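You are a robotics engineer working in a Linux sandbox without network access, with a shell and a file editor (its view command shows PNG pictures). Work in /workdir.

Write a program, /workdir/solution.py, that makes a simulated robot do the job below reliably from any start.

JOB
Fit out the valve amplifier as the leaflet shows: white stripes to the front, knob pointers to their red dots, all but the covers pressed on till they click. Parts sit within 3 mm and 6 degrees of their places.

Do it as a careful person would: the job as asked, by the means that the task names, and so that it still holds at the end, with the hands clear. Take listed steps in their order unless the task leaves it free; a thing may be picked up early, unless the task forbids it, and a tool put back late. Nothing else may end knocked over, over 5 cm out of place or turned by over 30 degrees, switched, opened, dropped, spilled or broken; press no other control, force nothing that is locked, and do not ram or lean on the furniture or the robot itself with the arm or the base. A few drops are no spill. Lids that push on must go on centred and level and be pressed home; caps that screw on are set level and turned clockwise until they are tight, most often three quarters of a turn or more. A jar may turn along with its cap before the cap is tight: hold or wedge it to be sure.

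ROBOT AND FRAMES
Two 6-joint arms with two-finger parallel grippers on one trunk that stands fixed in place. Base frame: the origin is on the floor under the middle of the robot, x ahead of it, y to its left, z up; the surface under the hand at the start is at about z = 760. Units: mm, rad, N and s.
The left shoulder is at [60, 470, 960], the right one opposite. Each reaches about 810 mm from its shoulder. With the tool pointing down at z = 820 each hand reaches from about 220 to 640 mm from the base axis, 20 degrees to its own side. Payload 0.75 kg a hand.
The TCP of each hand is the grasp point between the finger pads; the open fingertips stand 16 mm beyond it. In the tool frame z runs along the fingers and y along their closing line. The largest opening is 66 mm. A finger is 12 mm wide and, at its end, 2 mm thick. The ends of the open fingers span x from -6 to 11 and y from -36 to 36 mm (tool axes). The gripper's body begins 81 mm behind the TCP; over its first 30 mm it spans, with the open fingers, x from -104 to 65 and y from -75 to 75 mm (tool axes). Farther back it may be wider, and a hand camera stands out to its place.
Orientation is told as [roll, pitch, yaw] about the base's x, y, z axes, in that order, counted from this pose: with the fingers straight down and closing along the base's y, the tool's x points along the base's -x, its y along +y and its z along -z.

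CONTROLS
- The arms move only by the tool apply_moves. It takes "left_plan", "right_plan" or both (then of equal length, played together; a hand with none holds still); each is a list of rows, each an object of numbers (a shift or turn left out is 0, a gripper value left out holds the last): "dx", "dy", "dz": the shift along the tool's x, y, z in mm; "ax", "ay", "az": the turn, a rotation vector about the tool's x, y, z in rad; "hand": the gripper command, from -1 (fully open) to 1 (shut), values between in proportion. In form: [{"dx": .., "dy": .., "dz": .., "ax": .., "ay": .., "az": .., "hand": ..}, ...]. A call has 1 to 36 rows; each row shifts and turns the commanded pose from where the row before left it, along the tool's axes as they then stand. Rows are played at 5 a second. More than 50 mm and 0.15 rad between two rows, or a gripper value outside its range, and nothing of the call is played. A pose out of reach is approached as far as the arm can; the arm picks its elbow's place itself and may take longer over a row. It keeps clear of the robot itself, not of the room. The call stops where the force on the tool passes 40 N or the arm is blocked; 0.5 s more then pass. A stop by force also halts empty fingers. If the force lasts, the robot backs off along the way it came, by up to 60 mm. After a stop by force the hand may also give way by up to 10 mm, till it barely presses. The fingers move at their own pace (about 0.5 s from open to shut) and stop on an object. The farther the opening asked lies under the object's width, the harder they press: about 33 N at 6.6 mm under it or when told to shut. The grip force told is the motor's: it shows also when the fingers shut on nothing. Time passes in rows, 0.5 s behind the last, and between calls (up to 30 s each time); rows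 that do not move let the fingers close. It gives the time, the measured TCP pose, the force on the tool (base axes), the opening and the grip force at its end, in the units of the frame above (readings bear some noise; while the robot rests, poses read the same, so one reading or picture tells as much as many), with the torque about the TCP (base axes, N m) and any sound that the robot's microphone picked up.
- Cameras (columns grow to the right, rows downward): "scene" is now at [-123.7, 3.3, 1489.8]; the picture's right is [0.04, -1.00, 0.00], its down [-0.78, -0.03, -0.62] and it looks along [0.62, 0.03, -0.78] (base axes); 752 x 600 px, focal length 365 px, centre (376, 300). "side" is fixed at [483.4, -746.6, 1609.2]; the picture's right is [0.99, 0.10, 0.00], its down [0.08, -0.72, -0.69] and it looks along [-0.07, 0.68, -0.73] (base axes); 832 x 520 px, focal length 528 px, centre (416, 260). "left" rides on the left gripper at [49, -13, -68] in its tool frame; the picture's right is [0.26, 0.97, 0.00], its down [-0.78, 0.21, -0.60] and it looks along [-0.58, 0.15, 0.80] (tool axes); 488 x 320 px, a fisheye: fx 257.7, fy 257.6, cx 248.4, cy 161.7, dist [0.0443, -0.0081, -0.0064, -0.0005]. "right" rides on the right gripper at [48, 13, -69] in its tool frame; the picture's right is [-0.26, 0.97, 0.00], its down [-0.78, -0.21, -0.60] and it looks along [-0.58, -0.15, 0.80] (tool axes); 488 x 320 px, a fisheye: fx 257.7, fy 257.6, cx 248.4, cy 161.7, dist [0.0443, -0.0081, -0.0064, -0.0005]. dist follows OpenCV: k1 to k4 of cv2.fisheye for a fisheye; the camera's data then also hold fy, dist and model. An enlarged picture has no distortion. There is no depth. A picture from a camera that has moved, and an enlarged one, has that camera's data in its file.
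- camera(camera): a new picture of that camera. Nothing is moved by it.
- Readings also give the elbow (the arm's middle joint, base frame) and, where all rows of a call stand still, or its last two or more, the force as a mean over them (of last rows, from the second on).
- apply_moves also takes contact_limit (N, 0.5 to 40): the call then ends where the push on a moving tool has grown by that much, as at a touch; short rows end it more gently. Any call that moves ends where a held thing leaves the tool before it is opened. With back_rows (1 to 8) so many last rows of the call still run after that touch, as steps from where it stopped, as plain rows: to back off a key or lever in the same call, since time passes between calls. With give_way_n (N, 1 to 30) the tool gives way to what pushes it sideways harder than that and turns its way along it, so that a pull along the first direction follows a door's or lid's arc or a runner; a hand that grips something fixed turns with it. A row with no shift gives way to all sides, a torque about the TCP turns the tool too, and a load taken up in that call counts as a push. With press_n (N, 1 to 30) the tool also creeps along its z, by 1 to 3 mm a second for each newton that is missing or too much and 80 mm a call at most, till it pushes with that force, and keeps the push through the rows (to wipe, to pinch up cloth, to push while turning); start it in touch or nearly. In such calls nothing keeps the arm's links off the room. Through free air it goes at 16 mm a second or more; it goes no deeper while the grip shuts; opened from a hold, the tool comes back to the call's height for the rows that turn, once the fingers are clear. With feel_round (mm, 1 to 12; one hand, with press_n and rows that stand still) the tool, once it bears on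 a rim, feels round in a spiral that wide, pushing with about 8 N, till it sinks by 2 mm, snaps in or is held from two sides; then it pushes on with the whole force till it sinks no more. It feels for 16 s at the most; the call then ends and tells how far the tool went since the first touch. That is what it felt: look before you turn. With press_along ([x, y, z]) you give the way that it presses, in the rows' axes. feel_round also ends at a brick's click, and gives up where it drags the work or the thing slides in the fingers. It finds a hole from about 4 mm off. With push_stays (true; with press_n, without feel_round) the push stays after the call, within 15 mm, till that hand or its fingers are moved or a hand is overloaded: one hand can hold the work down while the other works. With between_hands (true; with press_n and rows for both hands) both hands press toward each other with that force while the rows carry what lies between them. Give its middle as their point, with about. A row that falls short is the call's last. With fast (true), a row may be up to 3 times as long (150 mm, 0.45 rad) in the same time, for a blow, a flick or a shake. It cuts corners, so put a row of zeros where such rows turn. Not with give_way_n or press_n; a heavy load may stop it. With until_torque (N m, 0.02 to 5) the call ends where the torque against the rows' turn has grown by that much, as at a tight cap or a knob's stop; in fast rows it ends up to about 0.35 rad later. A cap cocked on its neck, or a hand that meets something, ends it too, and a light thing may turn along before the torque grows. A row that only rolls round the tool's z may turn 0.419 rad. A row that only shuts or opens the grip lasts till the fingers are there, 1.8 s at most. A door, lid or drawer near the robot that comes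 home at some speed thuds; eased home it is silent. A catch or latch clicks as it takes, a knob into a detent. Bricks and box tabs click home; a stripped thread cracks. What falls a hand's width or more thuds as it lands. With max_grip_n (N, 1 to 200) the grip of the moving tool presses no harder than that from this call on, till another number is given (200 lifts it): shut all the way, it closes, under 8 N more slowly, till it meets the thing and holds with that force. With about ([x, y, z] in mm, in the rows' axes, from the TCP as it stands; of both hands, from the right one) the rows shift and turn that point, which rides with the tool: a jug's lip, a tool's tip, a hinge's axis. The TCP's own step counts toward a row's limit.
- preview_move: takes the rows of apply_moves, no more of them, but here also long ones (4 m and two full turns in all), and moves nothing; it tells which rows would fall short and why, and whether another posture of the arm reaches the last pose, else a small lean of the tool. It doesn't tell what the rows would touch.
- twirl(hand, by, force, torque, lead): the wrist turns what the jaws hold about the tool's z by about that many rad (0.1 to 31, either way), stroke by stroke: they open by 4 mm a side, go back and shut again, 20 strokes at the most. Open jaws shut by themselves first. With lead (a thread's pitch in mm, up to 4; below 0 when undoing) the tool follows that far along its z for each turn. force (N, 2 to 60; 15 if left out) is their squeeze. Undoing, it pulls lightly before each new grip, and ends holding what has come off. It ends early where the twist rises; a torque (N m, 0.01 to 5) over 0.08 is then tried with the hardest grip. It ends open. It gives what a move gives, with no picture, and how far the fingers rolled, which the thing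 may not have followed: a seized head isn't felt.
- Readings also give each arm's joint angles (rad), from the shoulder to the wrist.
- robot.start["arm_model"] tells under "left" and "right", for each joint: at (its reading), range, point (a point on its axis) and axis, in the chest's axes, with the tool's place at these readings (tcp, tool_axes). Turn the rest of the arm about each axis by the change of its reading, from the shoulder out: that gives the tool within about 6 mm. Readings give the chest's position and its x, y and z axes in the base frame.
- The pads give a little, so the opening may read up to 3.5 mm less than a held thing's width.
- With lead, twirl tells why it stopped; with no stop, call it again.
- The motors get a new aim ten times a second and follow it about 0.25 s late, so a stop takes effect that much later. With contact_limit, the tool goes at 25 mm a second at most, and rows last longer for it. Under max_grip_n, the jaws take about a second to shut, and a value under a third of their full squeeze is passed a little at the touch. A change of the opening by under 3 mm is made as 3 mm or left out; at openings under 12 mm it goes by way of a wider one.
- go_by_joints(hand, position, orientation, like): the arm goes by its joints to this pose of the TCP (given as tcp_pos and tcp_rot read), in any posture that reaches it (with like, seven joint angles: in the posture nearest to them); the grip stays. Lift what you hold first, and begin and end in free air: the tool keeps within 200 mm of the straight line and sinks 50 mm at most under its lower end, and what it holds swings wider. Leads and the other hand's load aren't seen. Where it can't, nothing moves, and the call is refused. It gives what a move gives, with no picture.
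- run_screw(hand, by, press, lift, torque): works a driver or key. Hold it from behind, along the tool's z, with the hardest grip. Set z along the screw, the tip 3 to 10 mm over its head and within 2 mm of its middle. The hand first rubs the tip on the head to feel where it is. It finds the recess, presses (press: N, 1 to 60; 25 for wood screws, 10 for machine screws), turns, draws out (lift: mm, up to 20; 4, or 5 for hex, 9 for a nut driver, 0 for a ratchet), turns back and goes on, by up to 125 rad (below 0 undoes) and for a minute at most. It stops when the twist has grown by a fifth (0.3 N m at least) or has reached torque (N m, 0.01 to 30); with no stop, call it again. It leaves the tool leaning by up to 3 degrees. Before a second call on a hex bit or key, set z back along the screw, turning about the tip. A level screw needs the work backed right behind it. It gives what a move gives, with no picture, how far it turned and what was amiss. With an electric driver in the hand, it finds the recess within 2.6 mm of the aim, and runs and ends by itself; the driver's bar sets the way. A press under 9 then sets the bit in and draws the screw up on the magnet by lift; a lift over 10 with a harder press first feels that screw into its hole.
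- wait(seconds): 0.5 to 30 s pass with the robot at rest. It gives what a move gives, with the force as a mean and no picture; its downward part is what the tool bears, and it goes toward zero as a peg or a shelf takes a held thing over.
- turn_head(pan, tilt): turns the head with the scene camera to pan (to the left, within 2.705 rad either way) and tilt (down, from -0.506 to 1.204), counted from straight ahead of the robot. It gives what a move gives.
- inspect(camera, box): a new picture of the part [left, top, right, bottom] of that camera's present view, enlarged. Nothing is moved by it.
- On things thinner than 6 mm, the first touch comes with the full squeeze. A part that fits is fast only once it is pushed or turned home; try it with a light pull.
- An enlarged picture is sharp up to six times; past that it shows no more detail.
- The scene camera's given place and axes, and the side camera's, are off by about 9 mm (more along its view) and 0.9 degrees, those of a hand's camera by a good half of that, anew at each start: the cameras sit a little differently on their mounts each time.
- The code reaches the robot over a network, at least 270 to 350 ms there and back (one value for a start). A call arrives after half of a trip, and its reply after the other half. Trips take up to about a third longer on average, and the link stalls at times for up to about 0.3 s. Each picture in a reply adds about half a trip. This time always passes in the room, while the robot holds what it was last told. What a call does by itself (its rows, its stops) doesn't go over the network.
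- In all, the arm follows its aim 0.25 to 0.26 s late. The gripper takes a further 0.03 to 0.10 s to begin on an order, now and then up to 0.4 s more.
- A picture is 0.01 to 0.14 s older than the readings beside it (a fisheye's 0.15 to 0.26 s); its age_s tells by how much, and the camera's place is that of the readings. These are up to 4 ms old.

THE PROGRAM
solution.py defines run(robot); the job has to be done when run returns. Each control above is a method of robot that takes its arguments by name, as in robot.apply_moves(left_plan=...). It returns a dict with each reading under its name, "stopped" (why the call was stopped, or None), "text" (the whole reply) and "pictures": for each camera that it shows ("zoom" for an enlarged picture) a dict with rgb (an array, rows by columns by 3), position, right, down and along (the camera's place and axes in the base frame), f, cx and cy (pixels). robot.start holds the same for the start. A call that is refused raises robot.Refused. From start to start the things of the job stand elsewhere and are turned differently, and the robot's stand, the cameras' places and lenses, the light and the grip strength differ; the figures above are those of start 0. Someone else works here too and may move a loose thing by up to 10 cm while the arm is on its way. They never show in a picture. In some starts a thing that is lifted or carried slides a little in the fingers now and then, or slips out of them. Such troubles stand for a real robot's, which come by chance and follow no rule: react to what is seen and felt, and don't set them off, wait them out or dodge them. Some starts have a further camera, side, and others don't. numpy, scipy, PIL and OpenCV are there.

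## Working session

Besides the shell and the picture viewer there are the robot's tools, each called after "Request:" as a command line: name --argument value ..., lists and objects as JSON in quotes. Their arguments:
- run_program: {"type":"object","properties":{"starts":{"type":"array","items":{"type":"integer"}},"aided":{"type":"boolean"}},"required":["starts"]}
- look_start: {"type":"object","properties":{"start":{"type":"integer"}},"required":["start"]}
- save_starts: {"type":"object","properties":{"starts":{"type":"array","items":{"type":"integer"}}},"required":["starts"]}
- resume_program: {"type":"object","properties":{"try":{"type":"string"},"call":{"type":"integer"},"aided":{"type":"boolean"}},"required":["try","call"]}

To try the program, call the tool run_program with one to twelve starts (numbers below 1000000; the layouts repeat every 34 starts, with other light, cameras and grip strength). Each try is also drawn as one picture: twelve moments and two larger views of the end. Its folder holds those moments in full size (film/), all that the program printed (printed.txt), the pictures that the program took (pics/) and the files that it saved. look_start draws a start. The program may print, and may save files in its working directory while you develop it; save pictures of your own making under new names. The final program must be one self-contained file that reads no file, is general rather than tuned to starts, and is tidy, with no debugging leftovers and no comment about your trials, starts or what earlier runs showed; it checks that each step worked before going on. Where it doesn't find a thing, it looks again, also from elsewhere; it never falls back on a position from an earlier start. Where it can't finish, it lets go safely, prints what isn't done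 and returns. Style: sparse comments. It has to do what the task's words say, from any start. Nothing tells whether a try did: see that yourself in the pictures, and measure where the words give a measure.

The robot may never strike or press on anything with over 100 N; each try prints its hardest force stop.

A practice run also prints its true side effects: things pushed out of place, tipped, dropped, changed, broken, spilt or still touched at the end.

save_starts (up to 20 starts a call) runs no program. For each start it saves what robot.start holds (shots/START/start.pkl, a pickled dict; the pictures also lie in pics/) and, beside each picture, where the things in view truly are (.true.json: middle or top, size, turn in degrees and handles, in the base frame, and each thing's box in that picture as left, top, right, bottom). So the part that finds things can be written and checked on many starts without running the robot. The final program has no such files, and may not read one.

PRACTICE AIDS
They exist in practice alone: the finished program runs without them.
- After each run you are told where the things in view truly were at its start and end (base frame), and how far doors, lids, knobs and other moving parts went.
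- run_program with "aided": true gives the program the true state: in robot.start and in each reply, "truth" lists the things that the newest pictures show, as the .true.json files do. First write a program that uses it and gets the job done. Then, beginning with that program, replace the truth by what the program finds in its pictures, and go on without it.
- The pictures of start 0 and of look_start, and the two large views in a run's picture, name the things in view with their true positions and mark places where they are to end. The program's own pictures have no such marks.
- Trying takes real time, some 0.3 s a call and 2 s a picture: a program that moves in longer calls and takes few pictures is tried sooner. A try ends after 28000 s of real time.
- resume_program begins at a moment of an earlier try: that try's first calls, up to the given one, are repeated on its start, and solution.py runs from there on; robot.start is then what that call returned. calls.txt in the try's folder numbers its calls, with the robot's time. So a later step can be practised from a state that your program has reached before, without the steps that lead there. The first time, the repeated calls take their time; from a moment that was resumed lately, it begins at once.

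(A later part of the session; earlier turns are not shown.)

View /workdir/v/m.png

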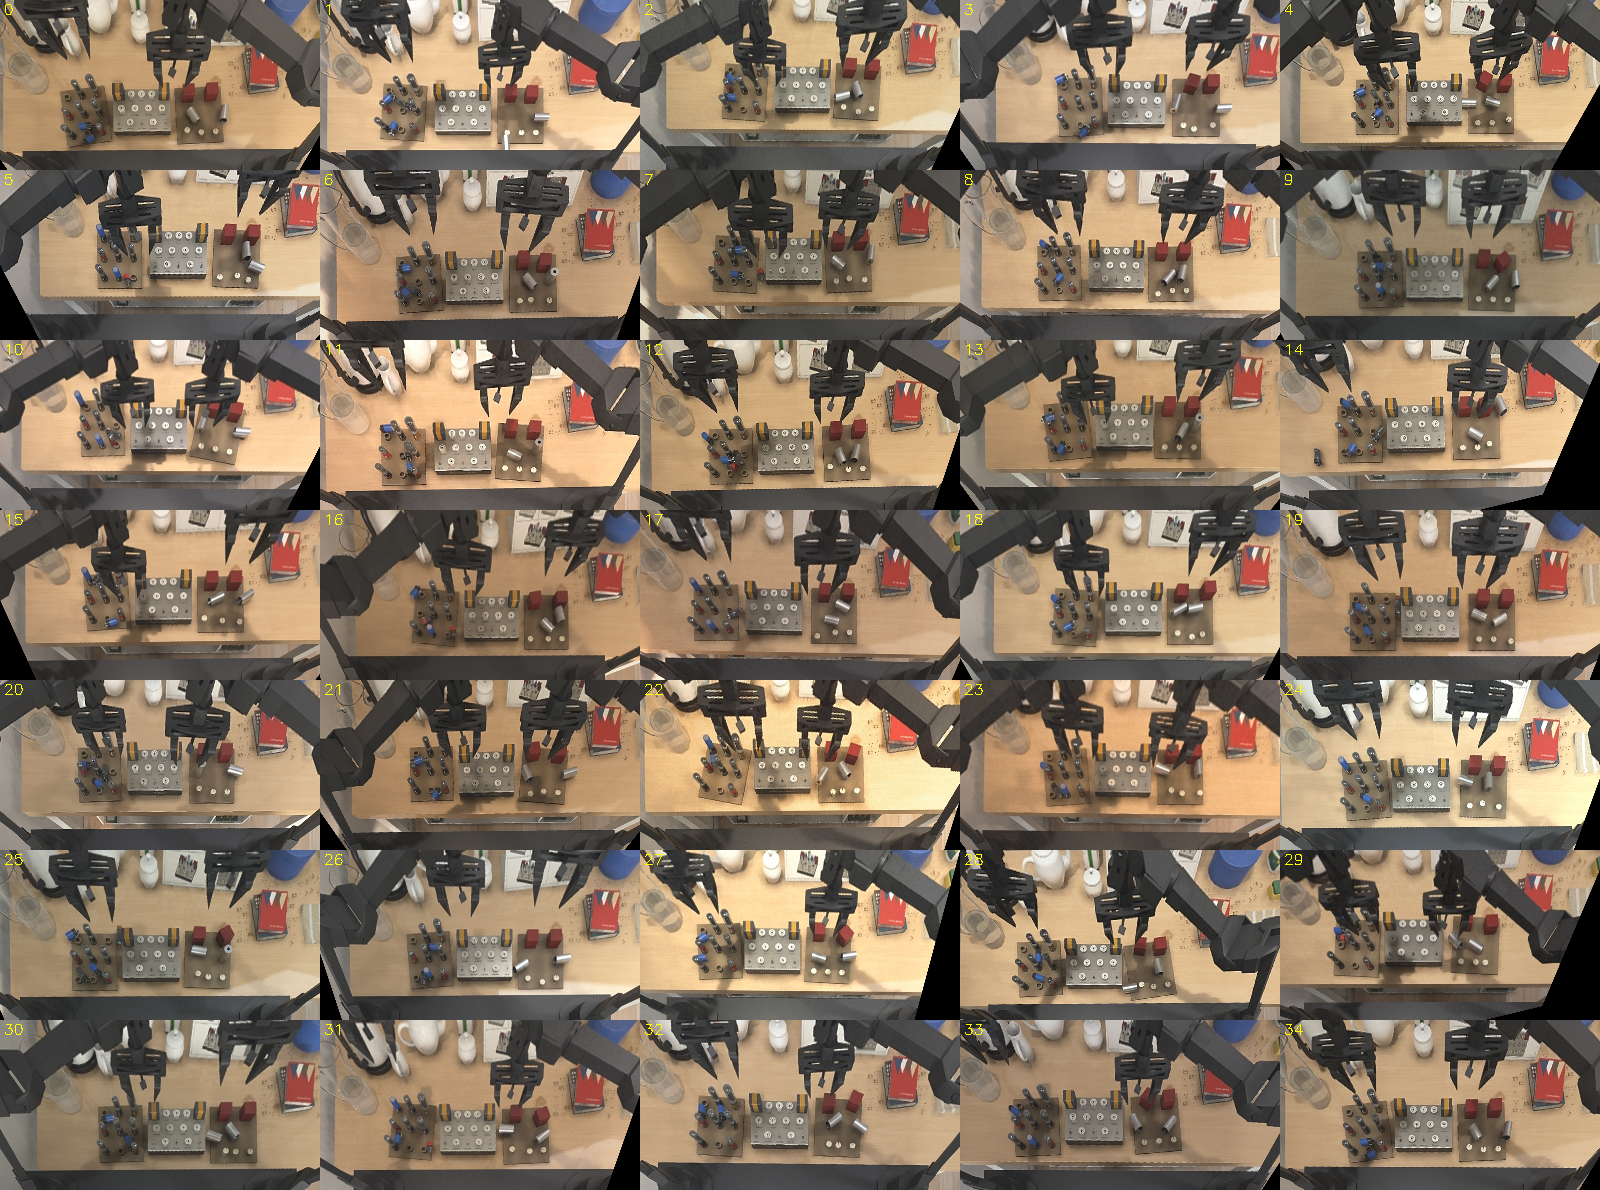

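```bash
mkdir -p /workdir/dev && cd /workdir && cat > dev/x0.py <<'E'
import numpy as np, cv2, pickle, time
from scipy.spatial.transform import Rotation as Rot
R0=np.diag([-1.,1,-1])
def rv(v): return Rot.from_rotvec(v).as_matrix()
def Rz(a): return rv([0,0,a])
def Ry(a): return rv([0,a,0])
def Rx(a): return rv([a,0,0])
def pose(r,h):
    return np.array(r[h+'_tcp_pos'],float), Rot.from_euler('xyz',r[h+'_tcp_rot']).as_matrix()@R0
def ori(az,tilt,spin=0):
    return Rz(az)@Ry(-tilt)@R0@Rz(spin)
def rows(p,R,q,Q,n):
    out=[];w=Rot.from_matrix(R.T@Q).as_rotvec()/n
    for i in range(n):
        d=R.T@((q-p)/n)
        out.append(dict(dx=d[0],dy=d[1],dz=d[2],ax=w[0],ay=w[1],az=w[2]))
        R=R@rv(w)
    return out
class X:
    def __init__(s,robot):
        s.robot=robot;s.r=robot.start;s.cmd={h:pose(s.r,h) for h in('left','right')};s.log=[]
    def go(s,h,q,Q=None,step=40,still=0,hand=None,**kw):
        p,R=s.cmd[h];q=np.array(q,float);Q=R if Q is None else Q
        n=int(max(1,np.ceil(np.linalg.norm(q-p)/step),np.ceil(Rot.from_matrix(R.T@Q).magnitude()/.14)))
        pl=rows(p,R,q,Q,n)+[{}]*still
        if hand is not None: pl[0]=dict(pl[0],hand=hand)
        s.r=s.robot.apply_moves(**{h+'_plan':pl},**kw);s.cmd[h]=(q,Q)
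        if s.r['stopped']: print('STOP',s.r['stopped'])
        return s.r
    def err(s,h):
        p,R=pose(s.r,h);q,Q=s.cmd[h]
        return np.round(p-q,1),np.round(np.degrees(Rot.from_matrix(R@Q.T).as_rotvec()),2),s.r[h+'_contact_force']
    def snap(s,cam,box=None,tag=''):
        r=s.robot.camera(camera=cam) if box is None else s.robot.inspect(camera=cam,box=[int(b) for b in box])
        p=r['pictures'][cam if box is None else 'zoom']
        s.log.append(dict(cam=cam,box=box,tag=tag,pic=p,r={k:v for k,v in s.r.items() if k!='pictures'},cmd=dict(s.cmd),truth=r.get('truth')))
        return p
    def save(s):
        pickle.dump(dict(log=s.log,start={k:v for k,v in s.robot.start.items()}),open('log.pkl','wb'))
def proj(p,P):
    d=np.asarray(P,float)-p['position'];z=d@p['along']
    return np.stack([p['cx']+p['f']*(d@p['right'])/z,p['cy']+p['f']*(d@p['down'])/z],-1)
def zbox(p,P,zoom):
    u,v=proj(p,P);h,w=p['rgb'].shape[:2]
    return [u-w/zoom/2,v-h/zoom/2,u+w/zoom/2,v+h/zoom/2]
E
cat dev/x0.py > solution.py; cat >> solution.py <<'E'
def run(robot):
    x=X(robot);t0=time.time()
    th=robot.start['truth'];print(th if not isinstance(th,list) else th[0])
    x.go('left',[300,560,1050],R0);x.go('right',[300,-560,1050],R0)
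    sc=x.snap('scene');sd=robot.start['pictures']['side']
    C=np.array([380,70,795.])
    x.snap('scene',zbox(sc,C,5));x.snap('side',zbox(sd,C,4.5))
    for y in(350,70,-210):
        x.snap('scene',zbox(sc,[380,y,790],3))
    print('t',time.time()-t0)
    rng=np.random.default_rng(0)
    for h,sg in(('left',1),('right',-1)):
        S=np.array([60,470*sg,960.])
        x.go(h,[330,150*sg,980],ori(-sg*.8,0))
        k=0
        while k<30:
            az=-sg*.9+rng.uniform(-.8,.8);tilt=rng.uniform(-.3,.5);spin=rng.uniform(-1.3,1.3)
            Q=ori(az,tilt,spin)
            a=Q@np.array([-.4,.1*sg,.9]);a/=np.linalg.norm(a)
            p=C+[*rng.uniform(-60,60,2),0]-a*rng.uniform(60,220)
            W=p-200*Q[:,2]
            if p[2]<880 or np.linalg.norm(W-S)>585: continue
            r=x.go(h,p,Q,still=2);print(h,np.round(p),*x.err(h),r[h+'_joint angles'])
            x.snap(h,tag='cal');k+=1
        p=C+[-30,40*sg,90];Q=ori(-sg*.9,.2)
        x.go(h,p,Q,still=2);x.snap(h,tag='small');x.snap(h,[122,0,366,160],tag='zoom')
        for ax in range(3):
            for d in(1,1,1,1,1,1,-1,-1,-1,-1,-1,-1):
                p=p+np.eye(3)[ax]*d
                r=x.go(h,p,Q);print('small',p,*x.err(h))
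                if h=='left':x.snap(h,tag='small')
        x.go(h,[330,150*sg,1000],ori(-sg*.8,0))
        x.go(h,[300,560*sg,1050],R0)
        print('t',time.time()-t0,x.r['t'])
    x.save()
E
```

```text
(no output)
```

Request:
run_program --starts '[0,34,68]' --aided true

```text
start 0: the program ran to its end; ended at 334 s after 248 calls; force stops 0; side effects: none; picture: runs/005_start0/film.png
truly, at the start (base frame, mm): transformer cover middle [468.0, -145.0, 792.0], turned -88.0 degrees; transformer cover middle [473.0, -255.0, 792.0], turned -88.0 degrees; power valve middle [276.0, 414.0, 811.0], turned -82.0 degrees; power valve middle [379.0, 355.0, 811.0], turned -82.0 degrees; power valve middle [389.0, 284.0, 811.0], turned -82.0 degrees; power valve middle [473.0, 368.0, 811.0], turned -82.0 degrees; driver valve middle [295.0, 271.0, 799.0], turned -82.0 degrees; driver valve middle [370.0, 427.0, 799.0], turned -82.0 degrees; rectifier valve middle [483.0, 297.0, 817.0], turned -82.0 degrees; capacitor middle [251.0, 337.0, 783.0], turned -51.0 degrees; capacitor middle [320.0, 346.0, 783.0], turned 100.0 degrees; valve shield middle [362.0, -170.0, 786.0], turned -157.0 degrees; valve shield middle [373.0, -318.0, 786.0], turned 60.0 degrees; amplifier knob middle [296.0, -140.0, 776.0], turned -107.0 degrees; amplifier knob middle [286.0, -208.0, 776.0], turned -88.0 degrees; amplifier knob middle [289.0, -278.0, 776.0], turned -88.0 degrees
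truly, at the end (base frame, mm): transformer cover middle [468.0, -145.0, 792.0], turned -88.0 degrees; transformer cover middle [473.0, -255.0, 792.0], turned -88.0 degrees; power valve middle [276.0, 414.0, 811.0], turned -82.0 degrees; power valve middle [379.0, 355.0, 811.0], turned -82.0 degrees; power valve middle [389.0, 284.0, 811.0], turned -82.0 degrees; power valve middle [473.0, 368.0, 811.0], turned -82.0 degrees; driver valve middle [295.0, 271.0, 799.0], turned -82.0 degrees; driver valve middle [370.0, 427.0, 799.0], turned -82.0 degrees; rectifier valve middle [483.0, 297.0, 817.0], turned -82.0 degrees; capacitor middle [251.0, 337.0, 783.0], turned -51.0 degrees; capacitor middle [320.0, 346.0, 783.0], turned 100.0 degrees; valve shield middle [362.0, -170.0, 786.0], turned -157.0 degrees; valve shield middle [373.0, -318.0, 786.0], turned 60.0 degrees; amplifier knob middle [296.0, -140.0, 776.0], turned -107.0 degrees; amplifier knob middle [286.0, -208.0, 776.0], turned -88.0 degrees; amplifier knob middle [289.0, -278.0, 776.0], turned -88.0 degrees
6.3, -9.6, -0.9]
small [355.  30. 885.] [-1.7 -1.1  4.8] [ 0.09 -0.07  0.06] [-5.6, -9.8, -1.4]
small [356.  30. 885.] [-1.8 -0.5  4.3] [ 0.09 -0.07  0.06] [-6.2, -10.4, -0.5]
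small [355.  30. 885.] [-0.8 -0.5  4.3] [ 0.09 -0.07  0.06] [-0.4, -3.4, 0.9]
small [354.  30. 885.] [ 0.2 -0.5  4.3] [ 0.09 -0.07  0.06] [-2.3, -2.3, 0.7]
small [353.  30. 885.] [ 1.2 -0.5  4.3] [ 0.09 -0.07  0.06] [0.4, 0.3, 1.5]
small [352.  30. 885.] [ 2.1 -0.7  3.9] [ 0.04 -0.04  0.06] [2.0, 4.8, 1.9]
small [351.  30. 885.] [ 1.6 -0.5  3.4] [-0.04  0.04  0.06] [2.4, 4.2, 2.4]
small [350.  30. 885.] [ 1.1 -0.8  1. ] [-0.13  0.11  0.06] [1.6, 2.1, 1.0]
small [350.  31. 885.] [ 0.9 -1.7  1. ] [-0.13  0.11  0.06] [0.9, 1.0, 0.5]
small [350.  32. 885.] [ 0.8 -2.8  1. ] [-0.18  0.14  0.06] [-4.1, -7.3, -0.5]
small [350.  33. 885.] [ 1.  -2.6  3.6] [0.02 0.12 0.02] [-5.9, -9.7, -1.9]
small [350.  34. 885.] [ 1.  -2.3  4.2] [0.11 0.05 0.02] [-5.5, -10.1, -0.5]
small [350.  35. 885.] [ 1.1 -2.1  3.8] [0.11 0.05 0.02] [-6.5, -9.9, -0.1]
small [350.  36. 885.] [ 1.3 -1.8  4.6] [0.16 0.02 0.02] [-5.4, -10.5, -1.3]
small [350.  35. 885.] [ 1.4 -0.7  4.6] [0.16 0.02 0.02] [-3.3, -5.9, 0.1]
small [350.  34. 885.] [ 0.7 -0.4  2.9] [-0.06  0.19  0.08] [1.7, 3.9, 1.8]
small [350.  33. 885.] [0.7 0.1 1.7] [-0.06  0.19  0.08] [3.0, 6.1, 1.7]
small [350.  32. 885.] [0.2 0.7 0.8] [-0.11  0.23  0.08] [2.6, 5.1, 0.7]
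small [350.  31. 885.] [-1.  -0.7 -3.8] [-0.58  0.46  0.06] [3.6, 6.6, 0.6]
small [350.  30. 885.] [-1.  -0.5 -5.5] [-0.83  0.52 -0.02] [3.8, 7.2, 1.2]
small [350.  30. 886.] [-1.  -0.5 -6.6] [-0.83  0.52 -0.02] [3.4, 8.0, 0.5]
small [350.  30. 887.] [-1.  -0.5 -7.6] [-0.83  0.52 -0.02] [3.3, 6.6, 0.7]
small [350.  30. 888.] [-1.  -0.5 -8.6] [-0.83  0.52 -0.02] [2.5, 5.4, -0.2]
small [350.  30. 889.] [-1.1 -0.8 -9.6] [-0.83  0.52 -0.02] [1.6, 3.4, -1.3]
small [350.  30. 890.] [ -1.1  -0.8 -10.6] [-0.83  0.52 -0.02] [1.8, 3.0, -1.9]
small [350.  30. 891.] [ -1.2  -1.  -11.7] [-0.88  0.55 -0.02] [1.8, 3.7, -1.7]
small [350.  30. 890.] [ -1.3  -1.4 -10.7] [-0.97  0.62  0.04] [0.6, 0.7, -2.3]
small [350.  30. 889.] [-1.3 -1.4 -9.7] [-0.97  0.62  0.04] [2.6, 5.0, -0.5]
small [350.  30. 888.] [-1.3 -1.4 -8.7] [-0.97  0.62  0.04] [3.9, 6.3, -0.2]
small [350.  30. 887.] [-1.1 -1.1 -7.7] [-0.88  0.55  0.04] [4.1, 7.2, 0.0]
small [350.  30. 886.] [-1.  -0.9 -6.6] [-0.83  0.52  0.04] [2.8, 6.4, 1.3]
small [350.  30. 885.] [-0.9 -0.6 -5.4] [-0.76  0.61  0.06] [3.2, 5.6, 1.3]
t 311.6255085468292 333.4

start 34: the program ran to its end; ended at 333 s after 248 calls; force stops 0; side effects: none; picture: runs/005_start34/film.png
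truly, at the start (base frame, mm): transformer cover middle [468.0, -145.0, 792.0], turned -88.0 degrees; transformer cover middle [473.0, -255.0, 792.0], turned -88.0 degrees; power valve middle [276.0, 414.0, 811.0], turned -82.0 degrees; power valve middle [379.0, 355.0, 811.0], turned -82.0 degrees; power valve middle [389.0, 284.0, 811.0], turned -82.0 degrees; power valve middle [473.0, 368.0, 811.0], turned -82.0 degrees; driver valve middle [295.0, 271.0, 799.0], turned -82.0 degrees; driver valve middle [370.0, 427.0, 799.0], turned -82.0 degrees; rectifier valve middle [483.0, 297.0, 817.0], turned -82.0 degrees; capacitor middle [251.0, 337.0, 783.0], turned -51.0 degrees; capacitor middle [320.0, 346.0, 783.0], turned 100.0 degrees; valve shield middle [362.0, -170.0, 786.0], turned -157.0 degrees; valve shield middle [373.0, -318.0, 786.0], turned 60.0 degrees; amplifier knob middle [296.0, -140.0, 776.0], turned -107.0 degrees; amplifier knob middle [286.0, -208.0, 776.0], turned -88.0 degrees; amplifier knob middle [289.0, -278.0, 776.0], turned -88.0 degrees
truly, at the end (base frame, mm): transformer cover middle [468.0, -145.0, 792.0], turned -88.0 degrees; transformer cover middle [473.0, -255.0, 792.0], turned -88.0 degrees; power valve middle [276.0, 414.0, 811.0], turned -82.0 degrees; power valve middle [379.0, 355.0, 811.0], turned -82.0 degrees; power valve middle [389.0, 284.0, 811.0], turned -82.0 degrees; power valve middle [473.0, 368.0, 811.0], turned -82.0 degrees; driver valve middle [295.0, 271.0, 799.0], turned -82.0 degrees; driver valve middle [370.0, 427.0, 799.0], turned -82.0 degrees; rectifier valve middle [483.0, 297.0, 817.0], turned -82.0 degrees; capacitor middle [251.0, 337.0, 783.0], turned -51.0 degrees; capacitor middle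 [320.0, 346.0, 783.0], turned 100.0 degrees; valve shield middle [362.0, -170.0, 786.0], turned -157.0 degrees; valve shield middle [373.0, -318.0, 786.0], turned 60.0 degrees; amplifier knob middle [296.0, -140.0, 776.0], turned -107.0 degrees; amplifier knob middle [286.0, -208.0, 776.0], turned -88.0 degrees; amplifier knob middle [289.0, -278.0, 776.0], turned -88.0 degrees
5.  30. 885.] [-2.1 -1.7  4.4] [ 0.24 -0.34 -0.37] [-6.1, -10.0, -0.8]
small [356.  30. 885.] [-1.1 -1.7  5.1] [ 0.24 -0.34 -0.37] [-5.9, -10.1, -0.7]
small [355.  30. 885.] [-0.1 -1.7  5.1] [ 0.24 -0.34 -0.37] [-5.3, -7.7, -0.5]
small [354.  30. 885.] [ 0.9 -1.7  5.1] [ 0.24 -0.34 -0.37] [-2.4, -3.6, 0.7]
small [353.  30. 885.] [ 1.8 -1.6  5.1] [ 0.24 -0.34 -0.37] [-1.1, -0.8, 1.2]
small [352.  30. 885.] [ 1.7 -1.2  4.8] [ 0.24 -0.34 -0.37] [1.9, 4.0, 2.6]
small [351.  30. 885.] [ 1.6 -0.7  4.9] [ 0.24 -0.34 -0.37] [2.3, 2.6, 1.9]
small [350.  30. 885.] [ 1.8 -0.9  3.1] [ 0.11 -0.23 -0.37] [2.6, 4.3, 1.0]
small [350.  31. 885.] [ 0.8 -1.5  3.2] [ 0.11 -0.23 -0.37] [-0.6, -2.9, -0.1]
small [350.  32. 885.] [ 0.7 -2.4  3.2] [ 0.11 -0.23 -0.37] [-3.8, -6.3, 0.0]
small [350.  33. 885.] [ 0.4 -2.4  3.6] [ 0.27 -0.21 -0.34] [-4.9, -10.5, -1.1]
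small [350.  34. 885.] [ 1.2 -2.3  4.5] [ 0.36 -0.29 -0.34] [-6.2, -10.5, -1.3]
small [350.  35. 885.] [ 1.1 -3.1  4.2] [ 0.36 -0.29 -0.34] [-5.9, -10.6, -0.9]
small [350.  36. 885.] [ 1.2 -2.7  3.7] [ 0.36 -0.29 -0.34] [-5.3, -11.2, -0.6]
small [350.  35. 885.] [ 1.1 -1.7  3.6] [ 0.27 -0.21 -0.34] [-0.8, -3.4, 0.3]
small [350.  34. 885.] [ 1.1 -0.7  3.6] [ 0.27 -0.21 -0.34] [2.3, 2.9, 1.6]
small [350.  33. 885.] [ 0.8 -0.6  2. ] [ 0.06 -0.2  -0.42] [3.7, 4.1, 1.7]
small [350.  32. 885.] [ 0.  -0.6 -0.6] [-0.11 -0.05 -0.37] [3.6, 6.0, 1.1]
small [350.  31. 885.] [ 0.1 -0.3 -1.8] [-0.2   0.02 -0.37] [3.8, 5.7, 0.6]
small [350.  30. 885.] [-0.4 -0.4 -3.3] [-0.5   0.11 -0.39] [3.4, 7.0, 0.5]
small [350.  30. 886.] [-0.4 -0.4 -4.4] [-0.5   0.11 -0.39] [3.3, 5.0, 0.0]
small [350.  30. 887.] [-0.4 -0.4 -5.4] [-0.5   0.11 -0.39] [1.8, 3.6, 0.0]
small [350.  30. 888.] [-0.5 -0.6 -6.4] [-0.5   0.11 -0.39] [0.9, 2.3, -1.5]
small [350.  30. 889.] [-1.1 -1.7 -7.9] [-0.81  0.36 -0.39] [-2.9, -4.6, -2.5]
small [350.  30. 890.] [-1.1 -1.5 -7.8] [-0.94  0.39 -0.4 ] [-3.2, -5.7, -2.0]
small [350.  30. 891.] [-0.9 -1.2 -7.3] [-0.94  0.39 -0.4 ] [-3.8, -5.3, -2.7]
small [350.  30. 890.] [-0.5 -1.4 -6.3] [-0.94  0.39 -0.4 ] [-0.1, 0.1, -1.3]
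small [350.  30. 889.] [-0.4 -1.2 -5.3] [-0.72  0.29 -0.39] [2.9, 5.3, -0.4]
small [350.  30. 888.] [-0.4 -1.2 -4.3] [-0.72  0.29 -0.39] [1.5, 3.1, 0.3]
small [350.  30. 887.] [-0.4 -1.2 -3.3] [-0.72  0.29 -0.39] [1.1, 2.8, 0.2]
small [350.  30. 886.] [-0.1 -0.7 -2.4] [-0.55  0.23 -0.38] [4.5, 6.8, 0.9]
small [350.  30. 885.] [-0.1 -1.1 -2.8] [-0.55  0.23 -0.38] [3.2, 6.1, 1.8]
t 311.0274004936218 333.2

start 68: the program ran to its end; ended at 327 s after 248 calls; force stops 0; side effects: none; picture: runs/005_start68/film.png
truly, at the start (base frame, mm): transformer cover middle [468.0, -145.0, 792.0], turned -88.0 degrees; transformer cover middle [473.0, -255.0, 792.0], turned -88.0 degrees; power valve middle [276.0, 414.0, 811.0], turned -82.0 degrees; power valve middle [379.0, 355.0, 811.0], turned -82.0 degrees; power valve middle [389.0, 284.0, 811.0], turned -82.0 degrees; power valve middle [473.0, 368.0, 811.0], turned -82.0 degrees; driver valve middle [295.0, 271.0, 799.0], turned -82.0 degrees; driver valve middle [370.0, 427.0, 799.0], turned -82.0 degrees; rectifier valve middle [483.0, 297.0, 817.0], turned -82.0 degrees; capacitor middle [251.0, 337.0, 783.0], turned -51.0 degrees; capacitor middle [320.0, 346.0, 783.0], turned 100.0 degrees; valve shield middle [362.0, -170.0, 786.0], turned -157.0 degrees; valve shield middle [373.0, -318.0, 786.0], turned 60.0 degrees; amplifier knob middle [296.0, -140.0, 776.0], turned -107.0 degrees; amplifier knob middle [286.0, -208.0, 776.0], turned -88.0 degrees; amplifier knob middle [289.0, -278.0, 776.0], turned -88.0 degrees
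truly, at the end (base frame, mm): transformer cover middle [468.0, -145.0, 792.0], turned -88.0 degrees; transformer cover middle [473.0, -255.0, 792.0], turned -88.0 degrees; power valve middle [276.0, 414.0, 811.0], turned -82.0 degrees; power valve middle [379.0, 355.0, 811.0], turned -82.0 degrees; power valve middle [389.0, 284.0, 811.0], turned -82.0 degrees; power valve middle [473.0, 368.0, 811.0], turned -82.0 degrees; driver valve middle [295.0, 271.0, 799.0], turned -82.0 degrees; driver valve middle [370.0, 427.0, 799.0], turned -82.0 degrees; rectifier valve middle [483.0, 297.0, 817.0], turned -82.0 degrees; capacitor middle [251.0, 337.0, 783.0], turned -51.0 degrees; capacitor middle [320.0, 346.0, 783.0], turned 100.0 degrees; valve shield middle [362.0, -170.0, 786.0], turned -157.0 degrees; valve shield middle [373.0, -318.0, 786.0], turned 60.0 degrees; amplifier knob middle [296.0, -140.0, 776.0], turned -107.0 degrees; amplifier knob middle [286.0, -208.0, 776.0], turned -88.0 degrees; amplifier knob middle [289.0, -278.0, 776.0], turned -88.0 degrees

small [355.  30. 885.] [-0.2 -0.3  5.4] [-0.13 -0.26  0.06] [-6.1, -8.9, -1.7]
small [356.  30. 885.] [ 0.1 -1.   5.1] [-0.13 -0.26  0.06] [-3.3, -6.8, 0.6]
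small [355.  30. 885.] [ 1.1 -1.   5.1] [-0.13 -0.26  0.06] [-1.3, -2.0, 1.1]
small [354.  30. 885.] [ 2.3 -0.7  5.1] [-0.04 -0.33  0.06] [1.2, 2.0, 2.0]
small [353.  30. 885.] [ 3.3 -0.7  5. ] [-0.04 -0.33  0.06] [1.6, 2.1, 1.8]
small [352.  30. 885.] [ 3.6 -1.4  4.1] [-0.22 -0.18  0.06] [2.0, 4.0, 2.2]
small [351.  30. 885.] [ 3.1 -0.7  3.4] [-0.22 -0.18  0.06] [2.3, 4.0, 0.2]
small [350.  30. 885.] [ 3.2 -0.3  3. ] [-0.31 -0.11  0.06] [3.2, 3.7, 1.6]
small [350.  31. 885.] [ 2.9 -1.1  3. ] [-0.31 -0.11  0.06] [0.2, 2.1, 1.3]
small [350.  32. 885.] [ 2.4 -1.9  2.9] [-0.31 -0.11  0.06] [-4.0, -8.8, -0.2]
small [350.  33. 885.] [ 2.  -1.7  3.3] [-0.09 -0.21  0.13] [-6.1, -10.6, -0.4]
small [350.  34. 885.] [ 3.  -1.6  4. ] [-0.09 -0.21  0.01] [-5.7, -11.1, -1.5]
small [350.  35. 885.] [ 2.7 -2.3  3.5] [-0.09 -0.21  0.07] [-5.2, -10.7, -0.6]
small [350.  36. 885.] [ 1.4 -2.5  4.1] [-0.09 -0.21 -0.05] [-5.3, -9.5, -0.6]
small [350.  35. 885.] [ 1.3 -1.4  3.5] [-0.09 -0.21 -0.05] [-5.3, -10.6, -0.4]
small [350.  34. 885.] [ 1.4 -0.4  3.5] [-0.09 -0.21 -0.05] [-2.7, -3.8, 0.1]
small [350.  33. 885.] [ 0.8 -0.4  0.6] [-0.32 -0.03  0.07] [2.5, 4.3, 1.3]
small [350.  32. 885.] [0.8 0.5 0.4] [-0.32 -0.03  0.07] [2.3, 3.6, 2.0]
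small [350.  31. 885.] [ 0.1  0.4 -1.8] [-0.62  0.14  0.06] [3.1, 5.5, 0.9]
small [350.  30. 885.] [ 0.   1.2 -2.2] [-0.62  0.14  0.06] [3.5, 6.8, 1.2]
small [350.  30. 886.] [-0.6  0.3 -5. ] [-0.76  0.24  0.06] [3.8, 7.3, 0.4]
small [350.  30. 887.] [-0.6  0.3 -6. ] [-0.76  0.24  0.06] [2.3, 3.3, 0.3]
small [350.  30. 888.] [-0.6  0.3 -7. ] [-0.76  0.24  0.06] [0.7, 1.5, -0.3]
small [350.  30. 889.] [-0.7 -0.1 -8.1] [-1.01  0.3   0.1 ] [-0.4, 0.1, -1.2]
small [350.  30. 890.] [-0.9 -0.2 -9. ] [-1.01  0.3   0.1 ] [0.4, 1.9, -0.6]
small [350.  30. 891.] [ -1.1  -0.5 -10.1] [-1.1   0.37  0.1 ] [1.1, 3.0, -1.0]
small [350.  30. 890.] [-1.1 -0.5 -9.1] [-1.1   0.37  0.1 ] [0.4, 0.5, -1.9]
small [350.  30. 889.] [-1.1 -0.5 -8.1] [-1.1   0.37  0.1 ] [-0.3, 1.5, -1.1]
small [350.  30. 888.] [-1.1 -0.5 -7.1] [-1.1   0.37  0.1 ] [1.1, 3.0, -0.5]
small [350.  30. 887.] [-1.1 -0.8 -6.7] [-1.1   0.37  0.1 ] [3.2, 7.4, 1.5]
small [350.  30. 886.] [-0.6 -0.7 -5.4] [-1.01  0.3  -0.02] [2.7, 5.1, 0.7]
small [350.  30. 885.] [-0.6 -0.7 -4.4] [-1.01  0.3  -0.02] [2.5, 4.4, 1.4]
t 312.38340497016907 326.7
```

```bash
cd /workdir; ls runs runs/*start0 | tail -20; cat runs/005_start0/printed.txt | cut -c1-200 | head -75
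```

```text
005_start0
005_start34
005_start68

runs/004_start0:
calls.txt
film
film.png
pics
printed.txt
solution.py

runs/005_start0:
calls.txt
film
film.png
log.pkl
pics
printed.txt
solution.py
{'name': 'transformer cover', 'centre': [468.0, -145.0, 792.0], 'size': [54.0, 54.0, 48.0], 'yaw': -88.0, 'tilt': 0, 'foot_top_z': [768.0, 816.0]}
t 9.825899839401245
left [272.  39. 983.] [1.5 2.1 1.1] [ 0.22 -0.53 -0.33] [-4.2, 8.4, -3.2] [1.1, 0.494, 0.0, 1.121, 0.024, 1.604, 1.606]
left [330. 140. 939.] [-0.2 -2.6 -4.7] [0.27 0.12 0.38] [4.4, -5.0, 0.2] [0.831, 0.457, 0.0, 1.374, 0.129, 1.557, -0.106]
left [267.  79. 943.] [ 1.6  0.6 -9.8] [ 1.37  0.46 -0.05] [4.1, -6.4, 0.0] [1.079, 0.333, 0.0, 1.545, 0.002, 1.251, 1.082]
left [450. 160. 944.] [-1.5  1.   1.3] [-0.01 -0.01  0.18] [-6.8, 5.5, -1.1] [0.672, 0.511, 0.0, 1.218, 0.0, 1.403, -1.333]
left [368.  48. 894.] [0.2 2.4 2.2] [ 0.2  -0.2  -0.19] [-5.4, 8.6, -1.2] [0.941, 0.639, 0.0, 1.164, -0.007, 1.33, 1.29]
left [365.  49. 942.] [-0.5  2.1 -3. ] [0.56 0.14 0.57] [-5.1, 7.9, -2.8] [0.941, 0.641, 0.0, 1.019, 0.002, 1.522, 0.483]
left [257. 221. 934.] [ 0.1 -1.9 -2.8] [ 0.78  0.51 -0.16] [4.0, -5.6, -0.6] [0.742, -0.23, 0.0, 2.339, 0.405, 0.719, -0.557]
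left [261. 214. 934.] [ 0.9  0.3 -2.2] [0.62 0.27 0.29] [5.3, -5.0, -0.2] [0.874, -0.257, 0.0, 2.367, 0.089, 0.583, -0.182]
left [305. 120. 959.] [-1.3  2.1  2.3] [-0.23 -0.41 -0.11] [-3.9, 6.9, -2.2] [0.984, 0.223, 0.0, 1.613, -0.054, 1.251, 0.147]
left [393. 132. 929.] [-1.8 -0.8  5.7] [-0.23 -0.71 -0.03] [0.8, -1.4, 3.3] [0.766, 0.269, 0.0, 1.669, 0.089, 0.918, -0.866]
left [313.  61. 965.] [-1.   3.2  1.1] [ 0.05 -0.35  0.13] [-2.4, 7.0, -2.2] [1.173, 0.255, 0.0, 1.628, -0.463, 1.018, 2.417]
left [237.  57. 943.] [ 2.4  1.6 -9.4] [ 1.8  -0.15  0.28] [2.0, -7.0, -0.5] [1.312, 0.22, 0.0, 1.78, -0.438, 0.934, 1.728]
left [407.  80. 884.] [-2.4 -0.5  1.8] [ 0.12 -0.17  0.35] [-6.9, 6.6, 0.8] [0.843, 0.628, 0.0, 1.223, 0.009, 1.248, -1.515]
left [334.  26. 932.] [ 1.2  0.8 -1.7] [ 0.39 -0.1  -0.16] [-4.9, 7.5, -2.5] [0.988, 0.714, 0.0, 0.923, 0.072, 1.6, 1.681]
left [289.  91. 932.] [  2.3   0.5 -11. ] [1.59 0.5  0.34] [4.7, -7.1, -0.8] [1.068, 0.302, 0.0, 1.642, -0.108, 1.112, 1.26]
left [309.  92. 950.] [ -0.2  -1.4 -10.9] [1.57 0.3  0.02] [4.2, -7.2, -0.7] [0.984, 0.147, 0.0, 1.854, 0.024, 0.74, 1.105]
left [331.  66. 952.] [-1.2  2.5  1.2] [ 0.07 -0.3   0.49] [-4.2, 7.0, -2.1] [0.984, 0.468, 0.0, 1.264, -0.01, 1.415, 0.405]
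left [317.  93. 918.] [ 1.8 -2.4  5.2] [-0.56 -1.01  0.31] [0.2, -1.4, 1.5] [0.918, 0.492, 0.0, 1.335, 0.124, 1.445, -0.241]
left [297. 183. 921.] [-1.3 -0.4 -4.9] [ 1.17  0.37 -0.09] [4.5, -6.1, -2.1] [0.878, -0.082, 0.0, 2.251, 0.021, 0.511, -0.775]
left [319. 171. 923.] [-1.1  3.6  1.7] [ 0.03 -0.59 -0.16] [-2.9, 5.0, -0.4] [0.965, 0.045, 0.0, 2.03, -0.311, 0.808, 0.419]
left [332. 126. 889.] [-3.1  2.2  1.4] [ 0.2  -0.35  0.08] [-3.9, 4.6, 0.9] [0.869, 0.166, 0.0, 2.021, 0.147, 0.538, -0.471]
left [320. 164. 947.] [ -1.1   3.2 -11.4] [1.45 0.74 0.65] [0.1, 0.1, -4.3] [0.878, 0.112, 0.0, 1.864, -0.033, 1.014, -1.077]
left [356.  23. 907.] [1.1 2.4 1.5] [ 0.09 -0.6  -0.17] [-5.9, 9.3, -2.1] [0.984, 0.681, 0.0, 1.049, -0.005, 1.4, 0.7]
left [335. 128. 968.] [ -0.2  -1.9 -11.3] [1.23 0.35 0.49] [5.2, -6.7, 0.8] [0.894, 0.354, 0.0, 1.435, 0.003, 1.417, -0.269]
left [337. 145. 983.] [-0.2 -0.7 -9.3] [ 1.23  0.47 -0.24] [5.3, -5.5, 0.3] [0.819, 0.194, 0.0, 1.618, 0.106, 1.234, 0.019]
left [392. 226. 896.] [ 0.3 -1.9  7.5] [-0.4  -0.71  0.1 ] [0.5, -0.8, 3.3] [0.459, 0.145, 0.0, 2.018, 0.564, 0.757, -2.103]
left [352.  50. 884.] [0.6 2.8 1.9] [ 0.08 -0.35  0.19] [-4.2, 7.5, -0.3] [1.021, 0.391, 0.0, 1.695, -0.258, 0.663, 1.672]
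left [272.  87. 965.] [ 1.5 -0.7 -8.7] [1.03 0.18 0.12] [3.4, -7.0, -0.6] [1.169, 0.14, 0.0, 1.791, -0.291, 0.942, 1.738]
left [415. 146. 957.] [-2.3  0.3  2.2] [ 0.03 -0.04  0.19] [-6.3, 5.2, -1.6] [0.75, 0.415, 0.0, 1.328, -0.017, 1.361, -0.84]
left [346. 110. 956.] [  1.5  -1.4 -13.1] [1.6  0.82 0.01] [6.1, -7.8, -0.2] [0.922, 0.375, 0.0, 1.449, -0.059, 1.286, -0.246]
small [351. 110. 885.] [-1.  -0.4 -7.6] [ 0.93  0.02 -0.23] [2.6, -3.6, -1.6]
small [352. 110. 885.] [-1.2  0.3 -7.6] [ 0.93  0.02 -0.  ] [1.8, -3.8, -1.4]
small [353. 110. 885.] [-1.8  0.6 -7.6] [ 0.93  0.02 -0.  ] [0.4, -1.8, -1.9]
small [354. 110. 885.] [-2.7  0.6 -7.6] [ 0.93  0.02 -0.  ] [0.6, 0.7, -1.4]
small [355. 110. 885.] [-3.   1.2 -7.3] [ 0.99  0.14 -0.02] [-3.3, 2.1, -1.9]
small [356. 110. 885.] [-2.7  2.3 -7.3] [0.94 0.1  0.04] [-3.9, 2.5, -2.2]
small [355. 110. 885.] [-1.7  2.3 -7.2] [0.94 0.1  0.04] [-0.2, 1.6, -2.9]
small [354. 110. 885.] [-0.7  2.3 -7.2] [0.94 0.1  0.04] [-1.2, 2.1, -2.4]
small [353. 110. 885.] [ 0.3  2.3 -7.2] [0.94 0.1  0.04] [2.4, -2.5, -0.9]
small [352. 110. 885.] [ 1.1  2.1 -7.2] [ 0.86  0.11 -0.03] [3.5, -3.6, -1.0]
small [351. 110. 885.] [ 1.3  1.2 -7. ] [ 0.86  0.11 -0.03] [4.4, -5.2, -0.7]
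small [350. 110. 885.] [ 1.4  1.9 -7.9] [1.08 0.21 0.04] [5.1, -5.9, -0.3]
small [350. 111. 885.] [ 0.5  1.6 -9.3] [1.12 0.24 0.04] [5.3, -6.3, -0.7]
small [350. 112. 885.] [ -0.2   1.5 -10.6] [1.3  0.39 0.04] [5.8, -6.7, -1.9]
small [350. 113. 885.] [ -0.2   0.6 -10.7] [1.3  0.39 0.04] [5.6, -6.4, -1.3]
small [350. 114. 885.] [ -1.    0.6 -11.7] [1.39 0.46 0.04] [5.5, -5.9, -1.5]
small [350. 115. 885.] [ -0.8   0.3 -10.5] [1.3  0.39 0.04] [4.8, -5.6, -1.8]
small [350. 116. 885.] [ -1.    0.2 -10.5] [1.3  0.39 0.04] [4.5, -7.0, -2.1]
small [350. 115. 885.] [ -1.2   1.6 -10.5] [1.39 0.46 0.04] [3.8, -5.1, -3.1]
small [350. 114. 885.] [ -1.2   2.6 -10.5] [1.39 0.46 0.04] [3.6, -4.3, -1.8]
small [350. 113. 885.] [ -1.2   3.6 -10.5] [1.39 0.46 0.04] [0.7, -0.5, -1.8]
small [350. 112. 885.] [ -1.2   4.6 -10.5] [1.39 0.46 0.04] [0.6, -0.4, -2.8]
small [350. 111. 885.] [-1.5  3.8 -9.4] [1.21 0.32 0.04] [-2.4, 2.1, -3.2]
small [350. 110. 885.] [-1.8  4.3 -9.2] [1.17 0.28 0.04] [-0.9, 2.0, -3.1]
small [350. 110. 886.] [-0.4  3.3 -8.6] [1.08 0.21 0.1 ] [-1.1, 2.4, -3.0]
small [350. 110. 887.] [-0.4  3.2 -9.4] [1.08 0.21 0.1 ] [-1.5, 2.4, -1.7]
small [350. 110. 888.] [-0.6  3.4 -9.9] [1.12 0.24 0.1 ] [-1.1, 2.3, -3.3]
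small [350. 110. 889.] [ -1.7   3.3 -11. ] [1.3  0.39 0.04] [-0.8, 0.8, -2.9]
small [350. 110. 890.] [ -1.9   3.5 -12.1] [1.39 0.46 0.04] [1.0, 0.2, -3.0]
small [350. 110. 891.] [ -2.1   4.  -13. ] [1.48 0.53 0.04] [1.9, -0.9, -3.2]
small [350. 110. 890.] [ -2.1   4.  -12. ] [1.48 0.53 0.04] [-0.3, 0.8, -3.0]
small [350. 110. 889.] [ -2.1   4.  -11. ] [1.48 0.53 0.04] [0.5, -0.1, -2.5]
small [350. 110. 888.] [ -2.   4. -10.] [1.48 0.53 0.04] [0.2, -1.1, -2.0]
small [350. 110. 887.] [-1.7  3.5 -8.9] [1.3  0.39 0.1 ] [1.3, -0.3, -2.3]
small [350. 110. 886.] [-1.6  3.2 -8. ] [1.21 0.32 0.04] [-0.5, 0.5, -1.9]
small [350. 110. 885.] [-1.2  2.7 -6.9] [1.08 0.21 0.1 ] [1.7, -0.6, -1.0]
t 181.65457558631897 182.8
right [407.  -8. 957.] [-0.5 -3.9  4.9] [ 0.14 -0.04  0.02] [-8.7, -10.4, -3.3] [0.932, 0.714, 0.0, 0.82, -0.024, 1.438, -0.827]
right [297.  28. 899.] [  0.1  -3.2 -14.2] [-1.47  0.64  0.07] [2.5, 6.8, -1.4] [1.147, 0.55, 0.0, 1.398, -0.084, 0.88, 1.527]
right [302. -25. 988.] [ 0.3 -1.9  4.1] [ 0.37  0.14 -0.47] [-6.1, -11.1, -4.5] [1.094, 0.653, 0.0, 0.826, -0.065, 1.782, -0.487]
right [402. -80. 942.] [ -2.1   0.2 -14.8] [-1.16  1.34 -0.14] [7.7, 9.0, -0.8] [0.826, 0.536, 0.0, 1.243, 0.08, 1.269, -1.276]
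right [272. -29. 918.] [  1.3  -2.2 -10.9] [-1.47  0.58 -0.12] [4.6, 7.1, -1.2] [1.108, 0.4, 0.0, 1.545, 0.031, 1.009, 0.138]
right [226.  74. 925.] [ 0.6 -4.2  3.7] [-0.07 -0.23 -0.2 ] [-1.2, -7.5, 0.2] [1.374, 0.517, 0.0, 1.351, -0.375, 0.904, 1.925]
```

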